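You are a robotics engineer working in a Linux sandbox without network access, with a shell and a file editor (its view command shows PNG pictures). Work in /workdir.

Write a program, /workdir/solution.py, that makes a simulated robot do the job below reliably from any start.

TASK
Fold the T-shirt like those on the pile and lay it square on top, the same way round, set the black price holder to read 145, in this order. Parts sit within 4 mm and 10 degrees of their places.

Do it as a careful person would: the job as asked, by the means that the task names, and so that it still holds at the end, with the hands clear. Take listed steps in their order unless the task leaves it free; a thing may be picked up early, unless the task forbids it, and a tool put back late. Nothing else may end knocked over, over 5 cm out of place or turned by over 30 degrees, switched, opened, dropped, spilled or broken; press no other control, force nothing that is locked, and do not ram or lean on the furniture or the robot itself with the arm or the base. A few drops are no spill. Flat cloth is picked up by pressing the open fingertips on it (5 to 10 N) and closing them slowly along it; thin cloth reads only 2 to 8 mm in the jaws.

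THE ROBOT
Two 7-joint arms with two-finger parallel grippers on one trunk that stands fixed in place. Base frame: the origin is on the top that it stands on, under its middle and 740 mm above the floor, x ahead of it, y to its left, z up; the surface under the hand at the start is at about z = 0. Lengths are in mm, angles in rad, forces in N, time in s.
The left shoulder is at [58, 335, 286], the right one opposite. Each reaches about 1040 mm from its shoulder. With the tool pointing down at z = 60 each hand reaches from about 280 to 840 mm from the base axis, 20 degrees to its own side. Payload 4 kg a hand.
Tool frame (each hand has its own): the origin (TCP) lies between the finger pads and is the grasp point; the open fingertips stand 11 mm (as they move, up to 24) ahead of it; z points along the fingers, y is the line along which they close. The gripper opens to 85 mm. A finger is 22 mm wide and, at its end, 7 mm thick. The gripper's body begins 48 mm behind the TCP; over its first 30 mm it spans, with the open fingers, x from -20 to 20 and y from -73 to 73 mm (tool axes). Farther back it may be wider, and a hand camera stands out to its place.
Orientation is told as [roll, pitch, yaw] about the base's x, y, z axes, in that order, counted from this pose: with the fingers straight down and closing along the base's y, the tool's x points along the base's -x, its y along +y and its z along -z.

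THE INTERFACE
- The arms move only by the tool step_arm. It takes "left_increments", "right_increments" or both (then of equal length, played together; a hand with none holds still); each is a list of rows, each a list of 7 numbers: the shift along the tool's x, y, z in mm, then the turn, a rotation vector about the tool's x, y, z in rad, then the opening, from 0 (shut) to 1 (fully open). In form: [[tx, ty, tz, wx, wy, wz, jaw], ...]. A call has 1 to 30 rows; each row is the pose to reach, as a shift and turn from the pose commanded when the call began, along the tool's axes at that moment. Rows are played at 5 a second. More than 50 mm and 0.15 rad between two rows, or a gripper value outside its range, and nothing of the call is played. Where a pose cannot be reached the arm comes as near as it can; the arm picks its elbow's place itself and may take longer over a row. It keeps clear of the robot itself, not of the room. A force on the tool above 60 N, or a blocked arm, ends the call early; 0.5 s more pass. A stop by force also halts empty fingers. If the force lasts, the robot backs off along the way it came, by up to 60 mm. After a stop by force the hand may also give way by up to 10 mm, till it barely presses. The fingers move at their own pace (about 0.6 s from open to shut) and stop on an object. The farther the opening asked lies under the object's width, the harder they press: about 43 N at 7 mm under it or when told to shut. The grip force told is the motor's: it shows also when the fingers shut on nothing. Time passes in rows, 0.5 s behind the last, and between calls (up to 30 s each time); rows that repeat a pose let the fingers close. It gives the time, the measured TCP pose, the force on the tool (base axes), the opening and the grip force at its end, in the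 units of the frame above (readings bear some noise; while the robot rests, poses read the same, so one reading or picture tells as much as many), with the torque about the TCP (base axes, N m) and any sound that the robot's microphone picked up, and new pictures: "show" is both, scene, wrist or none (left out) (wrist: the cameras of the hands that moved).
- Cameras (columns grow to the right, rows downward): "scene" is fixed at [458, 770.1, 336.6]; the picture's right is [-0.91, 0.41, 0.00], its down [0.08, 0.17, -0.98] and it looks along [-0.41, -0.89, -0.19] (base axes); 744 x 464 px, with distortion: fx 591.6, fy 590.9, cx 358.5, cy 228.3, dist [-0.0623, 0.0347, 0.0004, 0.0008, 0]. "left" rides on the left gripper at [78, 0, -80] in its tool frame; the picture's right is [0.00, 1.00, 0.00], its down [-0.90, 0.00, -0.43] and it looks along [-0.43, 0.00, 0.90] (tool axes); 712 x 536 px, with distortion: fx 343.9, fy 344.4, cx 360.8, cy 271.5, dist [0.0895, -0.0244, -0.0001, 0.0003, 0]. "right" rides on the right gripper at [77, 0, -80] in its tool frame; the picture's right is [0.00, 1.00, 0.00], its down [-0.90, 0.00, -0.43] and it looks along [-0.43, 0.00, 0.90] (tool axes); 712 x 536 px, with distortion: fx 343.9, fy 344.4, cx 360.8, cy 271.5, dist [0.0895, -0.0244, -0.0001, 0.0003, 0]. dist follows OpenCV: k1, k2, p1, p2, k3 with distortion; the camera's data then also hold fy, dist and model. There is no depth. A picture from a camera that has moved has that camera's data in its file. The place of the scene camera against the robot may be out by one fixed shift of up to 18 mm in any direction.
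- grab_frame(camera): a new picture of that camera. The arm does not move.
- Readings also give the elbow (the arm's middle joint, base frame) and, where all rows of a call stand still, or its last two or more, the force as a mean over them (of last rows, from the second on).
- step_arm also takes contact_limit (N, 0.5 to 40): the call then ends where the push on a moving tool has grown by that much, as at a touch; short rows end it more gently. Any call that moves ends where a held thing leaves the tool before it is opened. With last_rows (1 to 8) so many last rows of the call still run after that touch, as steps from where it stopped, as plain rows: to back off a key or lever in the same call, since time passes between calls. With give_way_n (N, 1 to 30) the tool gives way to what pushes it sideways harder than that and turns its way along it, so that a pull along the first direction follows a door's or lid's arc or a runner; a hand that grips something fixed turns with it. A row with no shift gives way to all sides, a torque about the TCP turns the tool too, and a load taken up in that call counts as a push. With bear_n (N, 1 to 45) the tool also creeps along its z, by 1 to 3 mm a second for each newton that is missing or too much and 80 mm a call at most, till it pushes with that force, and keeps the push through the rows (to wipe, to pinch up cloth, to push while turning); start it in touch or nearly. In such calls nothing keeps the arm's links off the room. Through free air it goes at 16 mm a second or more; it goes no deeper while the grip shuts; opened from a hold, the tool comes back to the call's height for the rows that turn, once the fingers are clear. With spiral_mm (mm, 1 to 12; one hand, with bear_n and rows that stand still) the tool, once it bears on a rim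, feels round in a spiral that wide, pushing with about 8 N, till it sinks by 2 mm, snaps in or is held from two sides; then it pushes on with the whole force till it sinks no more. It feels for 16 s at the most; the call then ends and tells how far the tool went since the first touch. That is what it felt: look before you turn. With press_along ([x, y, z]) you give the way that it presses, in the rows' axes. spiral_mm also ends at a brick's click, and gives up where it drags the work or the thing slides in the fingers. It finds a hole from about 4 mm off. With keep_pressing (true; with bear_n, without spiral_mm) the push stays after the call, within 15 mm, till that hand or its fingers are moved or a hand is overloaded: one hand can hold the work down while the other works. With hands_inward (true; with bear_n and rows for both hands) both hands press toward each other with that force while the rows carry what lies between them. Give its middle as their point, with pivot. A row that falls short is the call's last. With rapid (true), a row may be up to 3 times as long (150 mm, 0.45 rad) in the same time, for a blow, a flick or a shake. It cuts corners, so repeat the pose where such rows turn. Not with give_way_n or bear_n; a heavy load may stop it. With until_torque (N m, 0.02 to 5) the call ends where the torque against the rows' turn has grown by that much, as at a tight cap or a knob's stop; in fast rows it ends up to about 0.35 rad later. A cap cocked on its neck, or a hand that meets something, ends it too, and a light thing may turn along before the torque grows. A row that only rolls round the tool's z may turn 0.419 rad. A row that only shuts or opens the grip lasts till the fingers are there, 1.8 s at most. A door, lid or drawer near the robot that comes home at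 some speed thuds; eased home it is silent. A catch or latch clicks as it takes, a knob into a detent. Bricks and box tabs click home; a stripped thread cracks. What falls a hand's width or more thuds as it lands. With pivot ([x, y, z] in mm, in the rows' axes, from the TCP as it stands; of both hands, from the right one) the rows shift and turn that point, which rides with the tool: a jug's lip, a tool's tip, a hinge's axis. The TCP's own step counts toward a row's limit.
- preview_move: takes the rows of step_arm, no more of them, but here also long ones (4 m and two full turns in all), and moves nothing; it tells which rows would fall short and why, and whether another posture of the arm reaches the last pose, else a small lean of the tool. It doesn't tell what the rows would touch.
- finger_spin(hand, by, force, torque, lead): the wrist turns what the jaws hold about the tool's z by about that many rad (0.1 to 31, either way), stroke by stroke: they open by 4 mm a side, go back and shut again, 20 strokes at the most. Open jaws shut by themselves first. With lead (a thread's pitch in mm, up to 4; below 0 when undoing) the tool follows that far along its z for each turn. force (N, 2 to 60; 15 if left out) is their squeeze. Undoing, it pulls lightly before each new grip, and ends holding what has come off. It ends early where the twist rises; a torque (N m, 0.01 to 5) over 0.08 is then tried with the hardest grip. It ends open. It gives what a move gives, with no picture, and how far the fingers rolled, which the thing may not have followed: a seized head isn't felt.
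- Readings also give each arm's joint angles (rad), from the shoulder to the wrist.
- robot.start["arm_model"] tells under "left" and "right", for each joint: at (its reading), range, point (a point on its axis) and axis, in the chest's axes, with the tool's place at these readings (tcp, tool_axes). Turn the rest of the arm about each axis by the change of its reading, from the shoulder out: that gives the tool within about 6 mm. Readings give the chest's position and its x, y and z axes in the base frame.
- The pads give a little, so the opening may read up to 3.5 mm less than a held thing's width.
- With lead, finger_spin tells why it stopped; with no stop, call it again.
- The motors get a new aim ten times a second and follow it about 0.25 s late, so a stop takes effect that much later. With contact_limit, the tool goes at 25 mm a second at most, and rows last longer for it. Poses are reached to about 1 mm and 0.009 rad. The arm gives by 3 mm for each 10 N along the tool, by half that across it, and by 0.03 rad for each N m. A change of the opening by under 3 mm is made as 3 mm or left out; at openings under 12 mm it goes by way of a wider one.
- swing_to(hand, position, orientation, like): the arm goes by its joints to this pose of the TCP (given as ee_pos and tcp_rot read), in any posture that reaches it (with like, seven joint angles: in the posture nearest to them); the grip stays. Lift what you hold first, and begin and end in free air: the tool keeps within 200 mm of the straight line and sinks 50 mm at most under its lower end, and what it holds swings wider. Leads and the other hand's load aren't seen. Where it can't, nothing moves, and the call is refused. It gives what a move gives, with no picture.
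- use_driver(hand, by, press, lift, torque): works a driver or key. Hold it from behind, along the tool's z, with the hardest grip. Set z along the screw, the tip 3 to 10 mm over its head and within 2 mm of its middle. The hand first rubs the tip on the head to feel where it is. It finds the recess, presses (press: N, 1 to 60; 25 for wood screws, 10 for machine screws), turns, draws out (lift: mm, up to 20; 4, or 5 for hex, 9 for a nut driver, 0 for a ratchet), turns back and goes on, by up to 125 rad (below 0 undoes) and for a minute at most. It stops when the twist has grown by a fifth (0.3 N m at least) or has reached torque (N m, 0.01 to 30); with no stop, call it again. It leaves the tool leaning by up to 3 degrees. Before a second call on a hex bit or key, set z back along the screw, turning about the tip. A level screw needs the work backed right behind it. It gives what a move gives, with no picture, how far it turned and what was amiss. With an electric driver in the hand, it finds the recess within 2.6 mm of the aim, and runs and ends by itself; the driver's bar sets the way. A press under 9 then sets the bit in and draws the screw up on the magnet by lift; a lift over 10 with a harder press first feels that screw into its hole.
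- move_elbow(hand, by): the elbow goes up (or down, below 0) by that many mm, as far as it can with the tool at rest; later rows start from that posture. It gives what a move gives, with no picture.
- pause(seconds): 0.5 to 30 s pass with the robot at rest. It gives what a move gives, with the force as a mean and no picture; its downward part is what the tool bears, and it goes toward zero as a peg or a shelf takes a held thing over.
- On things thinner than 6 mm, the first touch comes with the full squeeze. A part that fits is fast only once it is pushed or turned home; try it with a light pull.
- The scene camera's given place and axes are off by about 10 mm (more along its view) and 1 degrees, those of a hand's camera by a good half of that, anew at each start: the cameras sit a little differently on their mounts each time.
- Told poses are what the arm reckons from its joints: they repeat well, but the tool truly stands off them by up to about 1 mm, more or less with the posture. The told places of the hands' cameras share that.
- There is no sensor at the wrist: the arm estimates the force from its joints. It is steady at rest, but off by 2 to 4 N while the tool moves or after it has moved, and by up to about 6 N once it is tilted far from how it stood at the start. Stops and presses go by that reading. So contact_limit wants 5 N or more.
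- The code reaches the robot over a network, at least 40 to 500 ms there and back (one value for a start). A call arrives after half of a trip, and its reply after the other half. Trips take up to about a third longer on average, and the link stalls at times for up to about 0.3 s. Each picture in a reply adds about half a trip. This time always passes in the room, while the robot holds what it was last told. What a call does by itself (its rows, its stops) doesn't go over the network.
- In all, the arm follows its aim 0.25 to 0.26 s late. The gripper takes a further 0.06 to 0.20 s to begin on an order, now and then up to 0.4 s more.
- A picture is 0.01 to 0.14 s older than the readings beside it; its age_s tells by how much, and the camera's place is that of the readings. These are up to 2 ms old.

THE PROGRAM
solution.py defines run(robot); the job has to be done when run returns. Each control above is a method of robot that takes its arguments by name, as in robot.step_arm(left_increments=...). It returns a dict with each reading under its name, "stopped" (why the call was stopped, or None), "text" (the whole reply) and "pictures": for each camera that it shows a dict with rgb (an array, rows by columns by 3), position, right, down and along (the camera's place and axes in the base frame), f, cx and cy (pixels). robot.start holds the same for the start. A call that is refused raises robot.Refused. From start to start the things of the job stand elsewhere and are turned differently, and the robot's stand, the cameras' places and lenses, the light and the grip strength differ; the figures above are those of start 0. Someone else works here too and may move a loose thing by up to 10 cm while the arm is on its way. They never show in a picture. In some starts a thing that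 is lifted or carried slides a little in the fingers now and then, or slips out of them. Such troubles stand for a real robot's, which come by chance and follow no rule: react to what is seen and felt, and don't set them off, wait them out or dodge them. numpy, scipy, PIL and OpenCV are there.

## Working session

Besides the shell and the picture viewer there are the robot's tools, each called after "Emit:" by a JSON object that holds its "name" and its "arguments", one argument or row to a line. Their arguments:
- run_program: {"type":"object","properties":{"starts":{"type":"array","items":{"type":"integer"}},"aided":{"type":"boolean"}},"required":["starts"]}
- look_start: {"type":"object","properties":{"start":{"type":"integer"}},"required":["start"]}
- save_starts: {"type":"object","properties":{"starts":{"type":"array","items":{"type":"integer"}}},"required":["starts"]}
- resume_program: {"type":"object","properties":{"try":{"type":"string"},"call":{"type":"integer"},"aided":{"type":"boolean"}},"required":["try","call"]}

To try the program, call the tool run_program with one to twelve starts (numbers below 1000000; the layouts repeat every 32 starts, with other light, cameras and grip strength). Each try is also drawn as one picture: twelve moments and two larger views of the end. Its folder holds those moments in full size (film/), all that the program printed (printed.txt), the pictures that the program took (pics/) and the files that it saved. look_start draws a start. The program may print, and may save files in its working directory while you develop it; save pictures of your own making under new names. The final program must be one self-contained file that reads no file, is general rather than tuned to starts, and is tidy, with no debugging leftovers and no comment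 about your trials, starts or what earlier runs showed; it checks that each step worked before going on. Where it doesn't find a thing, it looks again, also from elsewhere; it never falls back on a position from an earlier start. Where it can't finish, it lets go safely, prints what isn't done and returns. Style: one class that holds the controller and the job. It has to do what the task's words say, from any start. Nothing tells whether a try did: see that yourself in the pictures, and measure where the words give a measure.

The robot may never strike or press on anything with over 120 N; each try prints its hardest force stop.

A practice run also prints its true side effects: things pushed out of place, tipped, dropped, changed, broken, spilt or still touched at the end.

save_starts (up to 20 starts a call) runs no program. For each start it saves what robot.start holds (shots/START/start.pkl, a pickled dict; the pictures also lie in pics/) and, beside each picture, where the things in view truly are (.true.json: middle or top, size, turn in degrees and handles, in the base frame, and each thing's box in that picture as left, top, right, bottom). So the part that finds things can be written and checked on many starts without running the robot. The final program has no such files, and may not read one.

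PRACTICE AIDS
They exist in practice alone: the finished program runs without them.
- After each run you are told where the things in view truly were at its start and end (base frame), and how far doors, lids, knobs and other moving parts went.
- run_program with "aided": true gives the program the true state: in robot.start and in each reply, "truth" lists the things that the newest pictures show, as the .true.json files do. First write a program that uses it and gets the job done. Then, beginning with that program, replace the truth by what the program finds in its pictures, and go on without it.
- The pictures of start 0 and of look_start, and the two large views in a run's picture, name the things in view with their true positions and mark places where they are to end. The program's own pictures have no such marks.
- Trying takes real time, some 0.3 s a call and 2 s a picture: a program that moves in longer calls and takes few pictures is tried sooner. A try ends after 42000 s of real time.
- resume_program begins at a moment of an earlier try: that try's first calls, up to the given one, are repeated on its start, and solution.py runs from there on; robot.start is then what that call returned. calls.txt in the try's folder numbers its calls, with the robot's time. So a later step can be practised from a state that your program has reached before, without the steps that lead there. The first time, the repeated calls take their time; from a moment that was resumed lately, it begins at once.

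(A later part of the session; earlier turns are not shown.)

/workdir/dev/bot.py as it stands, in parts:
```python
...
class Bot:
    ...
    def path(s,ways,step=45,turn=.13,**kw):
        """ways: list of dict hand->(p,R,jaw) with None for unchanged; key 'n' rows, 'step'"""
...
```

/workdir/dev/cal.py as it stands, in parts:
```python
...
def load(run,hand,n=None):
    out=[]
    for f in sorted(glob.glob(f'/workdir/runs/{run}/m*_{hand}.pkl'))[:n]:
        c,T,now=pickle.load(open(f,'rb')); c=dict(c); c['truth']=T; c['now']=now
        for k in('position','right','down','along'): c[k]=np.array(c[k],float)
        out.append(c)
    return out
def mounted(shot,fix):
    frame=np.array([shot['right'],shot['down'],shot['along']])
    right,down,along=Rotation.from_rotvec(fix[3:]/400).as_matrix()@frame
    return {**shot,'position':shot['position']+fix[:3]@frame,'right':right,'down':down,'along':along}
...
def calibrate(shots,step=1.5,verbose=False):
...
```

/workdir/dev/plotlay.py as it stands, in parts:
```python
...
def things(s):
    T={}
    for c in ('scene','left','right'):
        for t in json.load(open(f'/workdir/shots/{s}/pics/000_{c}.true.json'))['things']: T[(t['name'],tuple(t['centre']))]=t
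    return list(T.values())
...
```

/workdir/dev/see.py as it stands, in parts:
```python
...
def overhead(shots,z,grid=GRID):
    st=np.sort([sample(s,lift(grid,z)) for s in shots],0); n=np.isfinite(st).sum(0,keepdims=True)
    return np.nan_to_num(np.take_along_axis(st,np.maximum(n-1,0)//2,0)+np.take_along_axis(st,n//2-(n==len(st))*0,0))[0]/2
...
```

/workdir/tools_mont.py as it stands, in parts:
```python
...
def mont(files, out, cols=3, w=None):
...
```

```bash
cd /workdir && cat dev/see.py && cat dev/exp.py
```

```text
from cal import *
CELL=2.0
GRID=np.stack(np.meshgrid(np.arange(-80,780,CELL),np.arange(-820,820,CELL),indexing='ij'),-1)
def lift(xy,z): return np.concatenate([xy,np.broadcast_to(z,xy.shape[:-1])[...,None]],-1)
def sample(shot,points,image=None):
    image=shot['rgb'] if image is None else image
    uv=Job.project(shot,points).astype(np.float32); u,v=uv[...,0],uv[...,1]
    out=cv2.remap(image,u,v,cv2.INTER_LINEAR).astype(np.float32)
    h,w=image.shape[:2]
    out[(u<1)|(u>w-2)|(v<1)|(v>h-2)|((v>335)&(abs(u-shot['cx'])>100))]=np.nan
    return out
def overhead(shots,z,grid=GRID):
    st=np.sort([sample(s,lift(grid,z)) for s in shots],0); n=np.isfinite(st).sum(0,keepdims=True)
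    return np.nan_to_num(np.take_along_axis(st,np.maximum(n-1,0)//2,0)+np.take_along_axis(st,n//2-(n==len(st))*0,0))[0]/2
def blue(rgb):
    r,g,b=np.moveaxis(rgb.astype(np.float32),-1,0)
    return (b>1.25*r+4)&(g>1.15*r+2)&(b<1.75*g+4)&(g<1.3*b)
def warmth(rgb): return (rgb[...,0]-rgb[...,2])/(rgb.sum(-1)+20)
def patches(mask,least):
    cs,_=cv2.findContours(cv2.morphologyEx(mask.astype(np.uint8),cv2.MORPH_OPEN,np.ones((3,3))),cv2.RETR_EXTERNAL,cv2.CHAIN_APPROX_NONE)
    return [cv2.drawContours(np.zeros(mask.shape,np.uint8),[c],0,1,-1)>0 for c in sorted(cs,key=cv2.contourArea,reverse=True) if cv2.contourArea(c)*CELL**2>least]
def search(score,mean,spread,rounds=10,count=300):
    rng=np.random.default_rng(0); mean=np.array(mean,float); shape=np.diag(np.array(spread,float))
    for _ in range(rounds):
        trials=mean+np.r_[np.zeros((1,len(mean))),rng.standard_normal((count,len(mean)))]@shape
        sc=score(trials); best=trials[np.argsort(-sc)[:count//10]]
        shape=np.linalg.cholesky(.75*np.cov(best.T)+.25*shape.T@shape).T; mean=best.mean(0)
    return mean,score(mean[None])[0]
def frames(places): return Rotation.from_euler('ZYX',np.atleast_2d(places)[:,3:6]).as_matrix()
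def ring(hx,hy,z,x=0):
    c=np.array([[x-hx,-hy,z],[x+hx,-hy,z],[x+hx,hy,z],[x-hx,hy,z]],float); return np.stack([c,np.roll(c,-1,0)],1)
HOLDER=np.concatenate([ring(78,25,-23),ring(78,25,-23),ring(75,16,-18),ring(72,10.5,0)]+[ring(19.6,4.2,0,x) for x in(-48,0,48)])
TILE=np.concatenate([ring(18,3,0),ring(18,3,0),np.stack([ring(18,3,0)[:,0],ring(18,3,-40)[:,0]],1)])
def fit_edges(shots,edges,guess,spread,blurs=(2.,.7)):
    n=[max(2,int(np.linalg.norm(b-a)/7)) for a,b in edges]
    P=np.concatenate([np.linspace(a,b,k+2)[1:-1] for (a,b),k in zip(edges,n)]); T=np.repeat(unit(edges[:,1]-edges[:,0]),n,0)
    place=np.array(guess,float); spread=np.array(spread,float)
    for blur in blurs:
        views=[]; R=frames(place)[0]
        for s in shots:
            im=cv2.GaussianBlur(np.log(cv2.GaussianBlur(s['rgb'].astype(np.float32),(0,0),.5)+12),(0,0),blur)
            gy,gx=np.gradient(im,axis=(0,1)); W=place[:3]+P@R.T
            nr=across(unit(Job.project(s,W+T@R.T)-Job.project(s,W)))
            views.append((s,np.dstack([(gx*gx).sum(2),2*(gx*gy).sum(2),(gy*gy).sum(2)])*blur,np.c_[nr[:,0]**2,nr[:,0]*nr[:,1],nr[:,1]**2]))
        def score(pl):
            W=pl[:,None,:3]+P@frames(pl).swapaxes(1,2); tot=0
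            for s,im,w in views:
                r=np.sqrt(np.maximum(np.nan_to_num((sample(s,W,im)*w).sum(-1)),0)); tot=tot+(r/(r+.12)).mean(1)
            return tot/len(views)
        place,q=search(score,place,spread); spread=spread*.3
    return place,q
def bar(angle,hx,hy,cell,x=0,y=0,size=None):
    k=np.arange(-size,size+1)*cell; g=np.stack(np.meshgrid(k,k,indexing='ij'),-1); e=heading(angle)
    m=np.clip((hx-abs(g@e-x))/cell+.5,0,1)*np.clip((hy-abs(g@across(e)-y))/cell+.5,0,1); return (m/m.sum()).astype(np.float32)
def find_holder(shots):
    im=overhead(shots,14); w=warmth(im); wood=np.median(w[im.sum(-1)>60])
    grey=np.clip(1.6-2*abs(w)/wood,0,1)*(im.sum(-1)>0)*(np.linalg.norm(GRID[:,:,None]-[[60,330],[60,-330],[-20,0]],axis=-1).min(-1)>90); warm=np.clip(2*w/wood-.6,0,1); best=(-9,)
    for a in np.arange(0,np.pi,.1):
        outer=bar(a,94,41,CELL,size=52); outer=(outer>0)&(bar(a,82,29,CELL,size=52)==0)
        sc=cv2.filter2D(grey.astype(np.float32),-1,bar(a,74,20,CELL,size=52))+cv2.filter2D(warm.astype(np.float32),-1,(outer/outer.sum()).astype(np.float32))
        i=np.unravel_index(sc.argmax(),sc.shape); best=max(best,(sc[i],*GRID[i],a))
    return best
def find_tiles(shots,near,z=64):
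    k=np.arange(-330,330,1.5); grid=np.stack(np.meshgrid(near[0]+k,near[1]+k,indexing='ij'),-1)
    im=np.log(overhead(shots,z,grid)+12); A=np.arange(0,np.pi,.2); S=[]
    for a in A:
        mid,left,right=(cv2.filter2D(im,-1,bar(a,15,1.5,1.5,0,y,size=12)) for y in (0,6,-6))
        S.append(np.minimum(np.linalg.norm(mid-left,axis=-1),np.linalg.norm(mid-right,axis=-1))*(mid.sum(-1)>np.minimum(left,right).sum(-1)))
    S=np.array(S); sc=S.max(0); out=[]
    logs=[np.log(cv2.GaussianBlur(s['rgb'],(0,0),.6)+12.).astype(np.float32) for s in shots]
    P=np.array([[x,y,0] for y in (0,5.5,-5.5) for x in (-15,-8,0,8,15)]+[[-22,0,0],[22,0,0]],float)
    def score(pl):
        W=pl[:,None,:3]+P@frames(pl).swapaxes(1,2); C=np.array([sample(s,W,l) for s,l in zip(shots,logs)])
        top=C[:,:,:5].mean(2,keepdims=True); d=np.minimum(np.linalg.norm(C-top,axis=-1),.7)
        each=d[...,5:10].mean(-1)+d[...,10:15].mean(-1)+d[...,15:].mean(-1)-3*d[...,:5].mean(-1)
        seen=np.isfinite(each); hue=np.nan_to_num(top[:,:,0]-top[:,:,0].mean(-1,keepdims=True)); n=np.maximum(seen.sum(0),1)
        spread=(np.linalg.norm(hue-(hue*seen[...,None]).sum(0)/n[:,None],axis=-1)*seen).sum(0)/n
        return np.nan_to_num(each).sum(0)/(n+1)-2*spread
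    for _ in range(40):
        i=np.unravel_index(sc.argmax(),sc.shape); sc[np.linalg.norm(grid-grid[i],axis=-1)<22]=-9
        p,q=search(score,[*grid[i],z,A[S[:,i[0],i[1]].argmax()],0,0],[3,3,.5,.1,.001,.001],5,100); out.append((q,*p))
    return np.array(sorted(out,reverse=True)[:6])
if __name__=='__main__':
    from plotlay import things
    for s in (0,1,2,4,5,6,7,8,9,10,11,12):
        S=[];C=[]
        for h in HANDS:
            L=load(f'028_start{s}',h); fix=calibrate(L[:5]); S+=[mounted(c,fix) for c in L[:5]]; C+=[mounted(c,fix) for c in L[5:]]
        T=things(s); ho=[t for t in T if t['name']=='price holder'][0]; t0=time.time()
        q,x,y,a=find_holder(S); p,q2=fit_edges(C[:3],HOLDER,[x,y,31,a,0,0],[3,3,2,.04,.03,.05])
        cen=p[:3]-13*frames(p)[0][:,2]; da=lambda a,b:round(np.degrees(wrap(2*(a-np.radians(b)))/2),1)
        print(s,f'q{q:.2f}',(np.r_[x,y]-ho['centre'][:2]).round(),da(a,ho['yaw']),f'| q{q2:.2f}',(cen-ho['centre']).round(1),da(p[3],ho['yaw']),np.degrees(p[4:]).round(1),ho['tilt'],end=' | ')
        tl=np.array([t['centre'][:2] for t in T if t['name']=='number tile'])
        print(' '.join(f"{c[0]:.2f}:{np.linalg.norm(tl-c[1:3],axis=1).min():.0f}" for c in find_tiles(S,p)),round(time.time()-t0,1))
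from rig import *
from plotlay import things
def viewpose(b,h,c,az,el,dist):
    """tool pose that puts the camera at dist from c, from azimuth az and elevation el"""
    best=None; d=np.r_[np.cos(el)*heading(az),np.sin(el)]; cam=c+d*dist
    for yaw in np.arange(-4,4,.2):
      for lean in np.arange(-1.3,1.31,.1):
        for sl in np.arange(-1,1.01,.2):
            p=np.r_[0,0,0,yaw,lean,sl]; R=axes(p); al=R@[-.43,0,.9]
            if al@-d<.95 or (R@[-.9,0,-.43])@-d>.05: continue
            p[:3]=cam-R@[78,0,-104]
            cost=b.strain({h:p,OTHER[h]:b.pose(OTHER[h])}).max()+10*(lean**2+sl**2)+max(0,75-p[2])
            if best is None or cost<best[0]: best=cost,p
    log(best); return best
def run(robot):
    b=Dev(robot); s=start_no(); T=things(s%32); h='right'
    ho=[t for t in T if t['name']=='price holder'][0]; c=np.array(ho['centre'])
    b.boxes.update(boxes_from(T))
    b.travel({OTHER[h]:np.r_[400,SIDE[OTHER[h]]*330,350,0,0,0,1]})
    a=np.radians(ho['yaw'])
    for az,el,dist in ((a+np.pi/2,.5,190),(a-np.pi/2,.5,190),(a,.6,230),(a+np.pi,.6,230),(a+np.pi/2,1.55,150)):
        cost,p=viewpose(b,h,c,az,el,dist)
        if cost<50:
            b.move({h:b.pose(h)+[0,0,100,0,0,0]}); b.swing(h,p+[0,0,60,0,0,0]); b.move({h:p}); b.picture(h)
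```

```bash
cd /workdir && cat tools_mont.py && cat dev/plotlay.py | head -30 && cd dev && python -c "
from see import *
import sys; sys.path.insert(0,'..')
from tools_mont import mont
L=load('028_start5','right')
print(len(L))
ims=[c['rgb'][...,::-1] for c in L]
g=np.vstack([np.hstack(ims[i:i+3]) for i in (0,3)]+[np.hstack([ims[6],ims[8],ims[9]])])
cv2.imwrite('../view/a.jpg',cv2.resize(g,None,fx=.75,fy=.75,interpolation=cv2.INTER_AREA))
from plotlay import things
for t in things(5): print(t)
"
```

```text
import sys, cv2, numpy as np
def mont(files, out, cols=3, w=None):
    ims=[cv2.imread(f) if isinstance(f,str) else f for f in files]
    if w: ims=[cv2.resize(i,(w,int(i.shape[0]*w/i.shape[1])),interpolation=cv2.INTER_AREA) for i in ims]
    H=max(i.shape[0] for i in ims); W=max(i.shape[1] for i in ims)
    rows=(len(ims)+cols-1)//cols
    M=np.zeros((rows*H,cols*W,3),np.uint8)
    for k,i in enumerate(ims):
        M[k//cols*H:k//cols*H+i.shape[0],k%cols*W:k%cols*W+i.shape[1]]=i
    cv2.imwrite(out,M)
if __name__=='__main__':
    mont(sys.argv[4:],sys.argv[1],int(sys.argv[2]),int(sys.argv[3]) or None)
import json,cv2,numpy as np,sys
sys.path.insert(0,'/workdir'); from tools_mont import mont
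def things(s):
    T={}
    for c in ('scene','left','right'):
        for t in json.load(open(f'/workdir/shots/{s}/pics/000_{c}.true.json'))['things']: T[(t['name'],tuple(t['centre']))]=t
    return list(T.values())
if __name__=='__main__':
  ims=[]
  for s in range(32):
    k=.36; im=np.full((int(620*k),int(950*k),3),255,np.uint8); P=lambda p:(int((p[1]+680)*k),int((p[0]+20)*k))
    for c,r in(((60,-330),46),((60,330),46),((0,0),55)): cv2.circle(im,P(c),int(r*k),(90,90,90),-1)
    cv2.line(im,P((557,-800)),P((557,400)),(0,0,0))
    for t in things(s):
        if 'size' not in t or 'plug' in t['name']: continue
        a=np.radians(t['yaw']); u=np.array([np.cos(a),np.sin(a)]); v=np.array([-u[1],u[0]]); c=np.array(t['centre'][:2]); w,h=t['size'][:2]
        if t['name']=='price holder' and 0: w,h=h,w
        pts=np.array([P(c+u*w/2*i+v*h/2*j) for i,j in((1,1),(1,-1),(-1,-1),(-1,1))])
        cv2.polylines(im,[pts],True,{'price holder':(0,0,0),'number tile':(0,0,255),'folded t-shirt':(255,0,0)}.get(t['name'],(120,170,220)),2 if t['name']=='price holder' else 1)
    sh=[(0,153),(250,153),(260,190),(345,235),(385,135),(405,65),(388,0)]; sh=sh+[(a,-b) for a,b in sh[::-1]]
    cv2.polylines(im,[np.array([P((145+a,-235+b)) for a,b in sh])],True,(0,180,0))
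    cv2.putText(im,str(s),(5,20),0,.6,(0,0,0)); ims.append(im)
  mont(ims,'/workdir/view/a.png',6)
10
{'name': 'blue t-shirt', 'centre': [322.0, -200.0, 35.0], 'corners': [[293.0, -306.0, 2.0], [415.0, -201.0, 7.0], [331.0, -96.0, 7.0], [202.0, -206.0, 11.0]], 'top_z': 117.0, 'own_corners': [[366.0, -207.0, 1.0], [316.0, -227.0, 2.0], [206.0, -210.0, 1.0], [362.0, -142.0, 1.0]], 'lies_open': 0.18, 'neck': [292.0, -199.0, 56.0], 'box': [543, -12, 735, 164]}
{'name': 'price holder', 'centre': [336.0, -494.0, 18.0], 'size': [156.0, 50.0, 26.0], 'yaw': -70.0, 'tilt': 1, 'foot_top_z': [3.0, 33.0], 'box': [258, 15, 430, 139]}
{'name': 'number tile', 'centre': [459.0, -491.0, 35.0], 'size': [36.0, 6.0, 58.0], 'yaw': 94.0, 'tilt': 0, 'foot_top_z': [6.0, 64.0], 'box': [330, 206, 366, 228]}
{'name': 'number tile', 'centre': [402.0, -535.0, 35.0], 'size': [36.0, 6.0, 58.0], 'yaw': 94.0, 'tilt': 0, 'foot_top_z': [6.0, 64.0], 'box': [279, 151, 325, 170]}
{'name': 'number tile', 'centre': [465.0, -571.0, 35.0], 'size': [36.0, 6.0, 58.0], 'yaw': 94.0, 'tilt': 0, 'foot_top_z': [6.0, 64.0], 'box': [250, 211, 297, 234]}
{'name': 'number board', 'centre': [387.0, -537.0, 8.0], 'size': [170.0, 200.0, 16.0], 'yaw': 94.0, 'tilt': 0, 'foot_top_z': [0.0, 16.0], 'box': [193, 7, 392, 236]}
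{'name': 'folded t-shirt', 'centre': [375.0, 84.0, 58.0], 'size': [189.0, 229.0, 21.0], 'yaw': 64.0, 'tilt': 0, 'foot_top_z': [48.0, 68.0]}
{'name': 'folded t-shirt', 'centre': [378.0, 82.0, 37.0], 'size': [189.0, 229.0, 21.0], 'yaw': 65.0, 'tilt': 0, 'foot_top_z': [27.0, 48.0]}
{'name': 'folded t-shirt', 'centre': [374.0, 85.0, 16.0], 'size': [189.0, 229.0, 21.0], 'yaw': 63.0, 'tilt': 0, 'foot_top_z': [4.0, 28.0]}
{'name': 'shirt board', 'centre': [374.0, 86.0, 3.0], 'size': [210.0, 250.0, 6.0], 'yaw': 64.0, 'tilt': 0, 'foot_top_z': [0.0, 6.0]}
```

View /workdir/view/a.jpg

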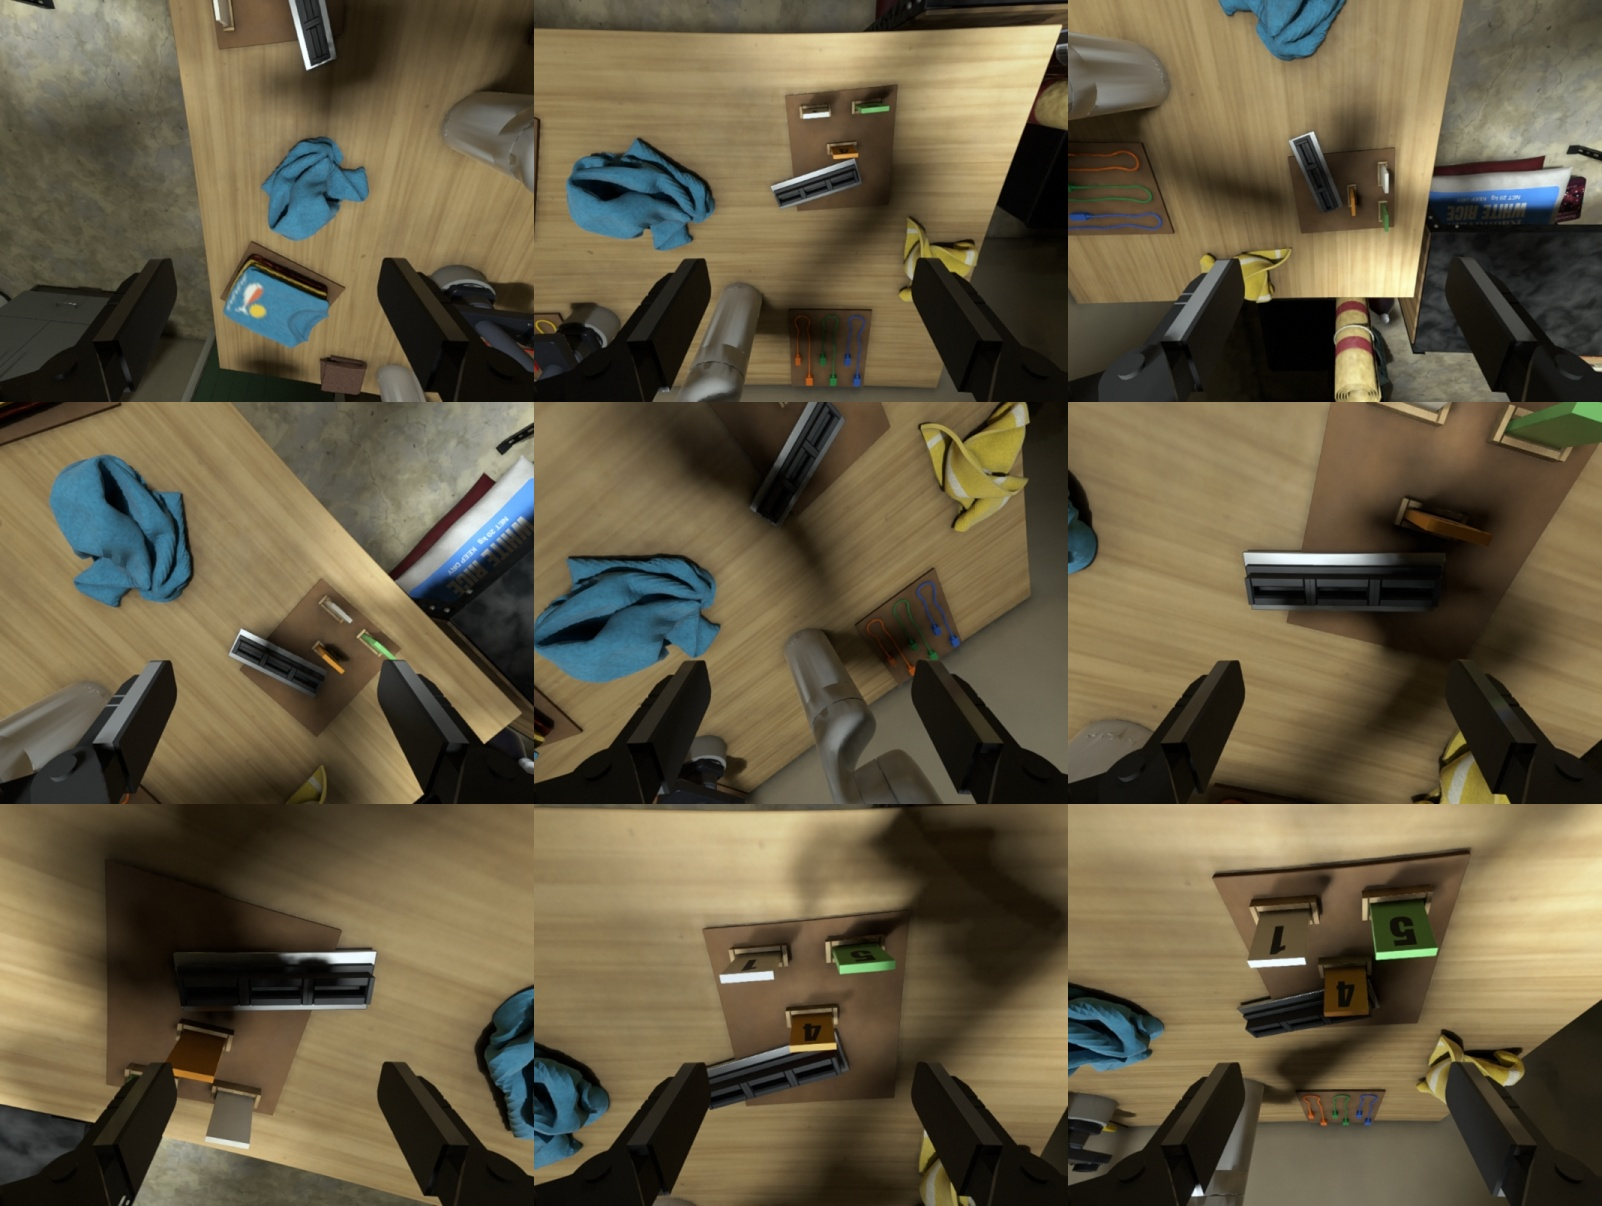

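```bash
cd /workdir/dev && cat > t1.py <<'E'
from see import *
import sys; sys.path.insert(0,'..')
from tools_mont import mont
D={}
for s in (0,1,2,4,5,6,7,8,9,10,11,12):
    S=[];C=[]
    for h in HANDS:
        L=load(f'028_start{s}',h); fix=calibrate(L[:5]); S+=[mounted(c,fix) for c in L[:5]]; C+=[mounted(c,fix) for c in L[5:]]
    D[s]=(S,C)
pickle.dump(D,open('var/D.pkl','wb'))
ims=[]
for s in (0,1,2,7,8,11):
    im=overhead(D[s][0],4)[:400,:660]
    red=np.log((im[...,0]+8)/(im[...,1]+8)); red-=np.median(red[100:300,100:500])
    ims+=[im[...,::-1].astype(np.uint8),np.dstack([np.clip(100+red*700,0,255).astype(np.uint8)]*3)]
mont(ims,'../view/a.jpg',4,480)
E
ls var; python t1.py
```

```text
0
1
```

View /workdir/view/a.jpg

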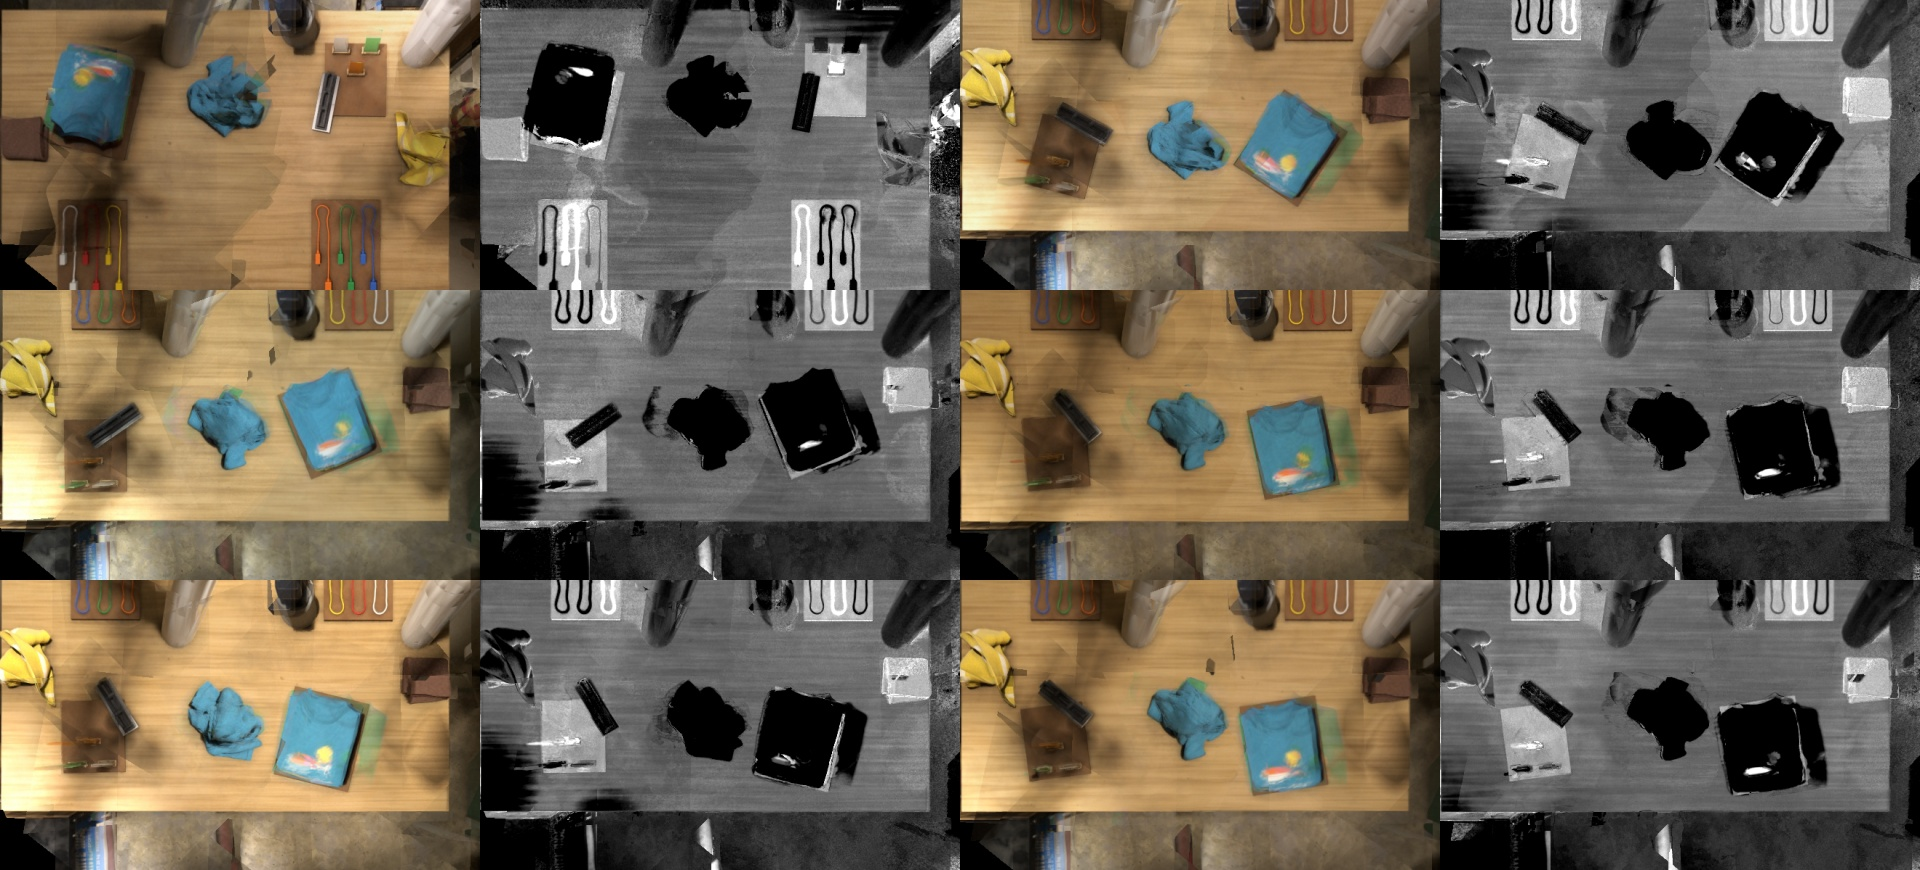

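```bash
cd /workdir/dev && python -c "
from plotlay import things
for s in range(32):
    T=things(s); h=[t for t in T if t['name']=='price holder']; b=[t for t in T if t['name']=='number board']; p=[t for t in T if t['name']=='shirt board']
    f=lambda t:(t[0]['centre'][:2],t[0]['yaw'],t[0]['tilt']) if t else None
    print(s,f(h),f(b),f(p),set(k for t in h for k in t)-{'name','centre','size','yaw','tilt','foot_top_z','box'})
"; ls /workdir/runs/029_start5 /workdir/start0/pics
```

```text
0 ([205.0, 76.0], 169.0, 1) None None set()
1 ([264.0, -480.0], -119.0, 10) ([352.0, -536.0], 76.0, 0) ([328.0, 88.0], 56.0, 0) set()
2 ([296.0, -507.0], -55.0, 1) ([378.0, -559.0], 91.0, 0) ([287.0, 85.0], 112.0, 0) set()
3 ([239.0, 92.0], 84.0, 2) ([158.0, 157.0], -83.0, 0) None set()
4 ([265.0, -497.0], 29.0, 3) ([377.0, -558.0], 96.0, 0) ([296.0, 67.0], 77.0, 0) set()
5 ([336.0, -494.0], -70.0, 1) ([387.0, -537.0], 94.0, 0) ([374.0, 86.0], 64.0, 0) set()
6 ([271.0, -472.0], 170.0, 1) ([327.0, -540.0], 83.0, 0) ([334.0, 130.0], 63.0, 0) set()
7 ([270.0, -498.0], 41.0, 2) ([367.0, -554.0], 95.0, 0) ([354.0, 96.0], 101.0, 0) set()
8 ([272.0, -499.0], -148.0, 2) ([351.0, -561.0], 91.0, 0) ([357.0, 64.0], 76.0, 0) set()
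9 ([283.0, -529.0], -147.0, 3) ([386.0, -550.0], 87.0, 0) ([382.0, 68.0], 108.0, 0) set()
10 ([308.0, -475.0], 172.0, 4) ([392.0, -552.0], 101.0, 0) ([300.0, 142.0], 78.0, 0) set()
11 ([261.0, -529.0], 51.0, 4) ([364.0, -557.0], 97.0, 0) ([377.0, 69.0], 99.0, 0) set()
12 ([283.0, -480.0], -76.0, 3) ([376.0, -564.0], 93.0, 0) ([312.0, 71.0], 73.0, 0) set()
13 ([375.0, -474.0], 162.0, 4) ([400.0, -568.0], 92.0, 0) ([327.0, 107.0], 88.0, 0) set()
14 ([317.0, -492.0], 78.0, 2) ([390.0, -556.0], 89.0, 0) ([364.0, 72.0], 107.0, 0) set()
15 ([300.0, -490.0], -41.0, 3) ([382.0, -554.0], 99.0, 0) ([347.0, 79.0], 105.0, 0) set()
16 ([276.0, -514.0], -80.0, 0) ([370.0, -538.0], 78.0, 0) ([362.0, 116.0], 101.0, 0) set()
17 ([273.0, -574.0], 40.0, 3) ([358.0, -561.0], 94.0, 0) ([327.0, 119.0], 111.0, 0) set()
18 ([265.0, -563.0], 139.0, 3) ([375.0, -553.0], 102.0, 0) ([322.0, 134.0], 78.0, 0) set()
19 ([263.0, -605.0], -160.0, 2) ([355.0, -562.0], 94.0, 0) ([392.0, 62.0], 98.0, 0) set()
20 ([296.0, -473.0], 163.0, 5) ([352.0, -561.0], 90.0, 0) ([337.0, 94.0], 63.0, 0) set()
21 ([216.0, 141.0], 139.0, 2) ([139.0, 158.0], -88.0, 0) None set()
22 ([258.0, -573.0], -44.0, 3) ([349.0, -561.0], 87.0, 0) ([357.0, 130.0], 116.0, 0) set()
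23 ([298.0, -531.0], 87.0, 0) ([363.0, -534.0], 87.0, 0) ([354.0, 93.0], 84.0, 0) set()
24 ([353.0, -479.0], -100.0, 2) ([371.0, -544.0], 78.0, 0) ([312.0, 92.0], 85.0, 0) set()
25 ([323.0, -473.0], -50.0, 3) ([398.0, -546.0], 96.0, 0) ([289.0, 100.0], 74.0, 0) set()
26 ([270.0, -514.0], -119.0, 4) ([369.0, -560.0], 87.0, 0) ([372.0, 100.0], 107.0, 0) set()
27 ([310.0, -471.0], -1.0, 0) ([336.0, -531.0], 87.0, 0) ([354.0, 96.0], 100.0, 0) set()
28 ([297.0, -477.0], 115.0, 1) ([374.0, -526.0], 79.0, 0) ([349.0, 107.0], 102.0, 0) set()
29 ([262.0, -549.0], -52.0, 4) ([366.0, -539.0], 95.0, 0) ([385.0, 82.0], 74.0, 0) set()
30 ([281.0, -539.0], 74.0, 0) ([372.0, -537.0], 90.0, 0) ([314.0, 108.0], 95.0, 0) set()
31 ([344.0, -513.0], 71.0, 0) ([369.0, -540.0], 75.0, 0) ([354.0, 134.0], 75.0, 0) set()
/workdir/runs/029_start5:
calls.txt
film
film.png
log.txt
m005_right.pkl
m009_right.pkl
m013_right.pkl
m017_right.pkl
m021_right.pkl
pics
printed.txt
solution.py

/workdir/start0/pics:
000_left.json
000_left.png
000_right.json
000_right.png
000_scene.json
000_scene.png
```

View /workdir/start0/pics/000_left.png

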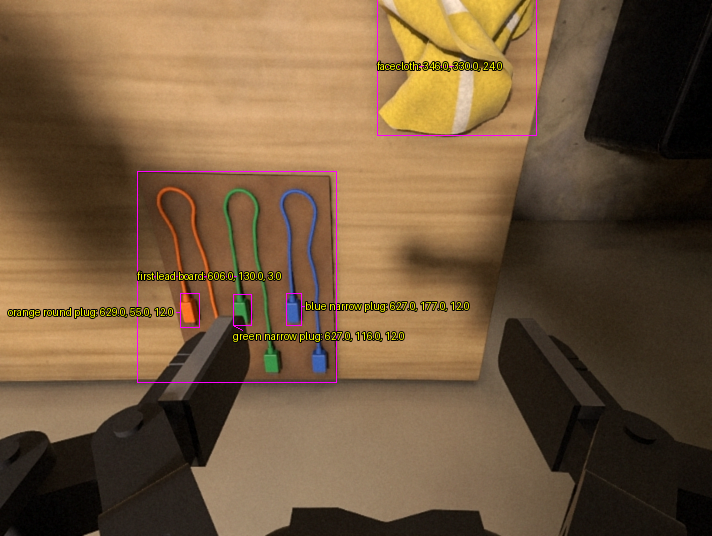

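```bash
cd /workdir && ls runs/029_start5/film && python -c "
import cv2
a=cv2.imread('runs/029_start5/film.png'); print(a.shape)
cv2.imwrite('view/a.jpg',a[a.shape[0]*50//100:])"
```

```text
00_0s.png
01_6s.png
02_6s.png
03_17s.png
04_23s.png
05_23s.png
06_29s.png
07_29s.png
08_37s.png
09_50s.png
10_50s.png
11_51s.png
(1000, 1280, 3)
```

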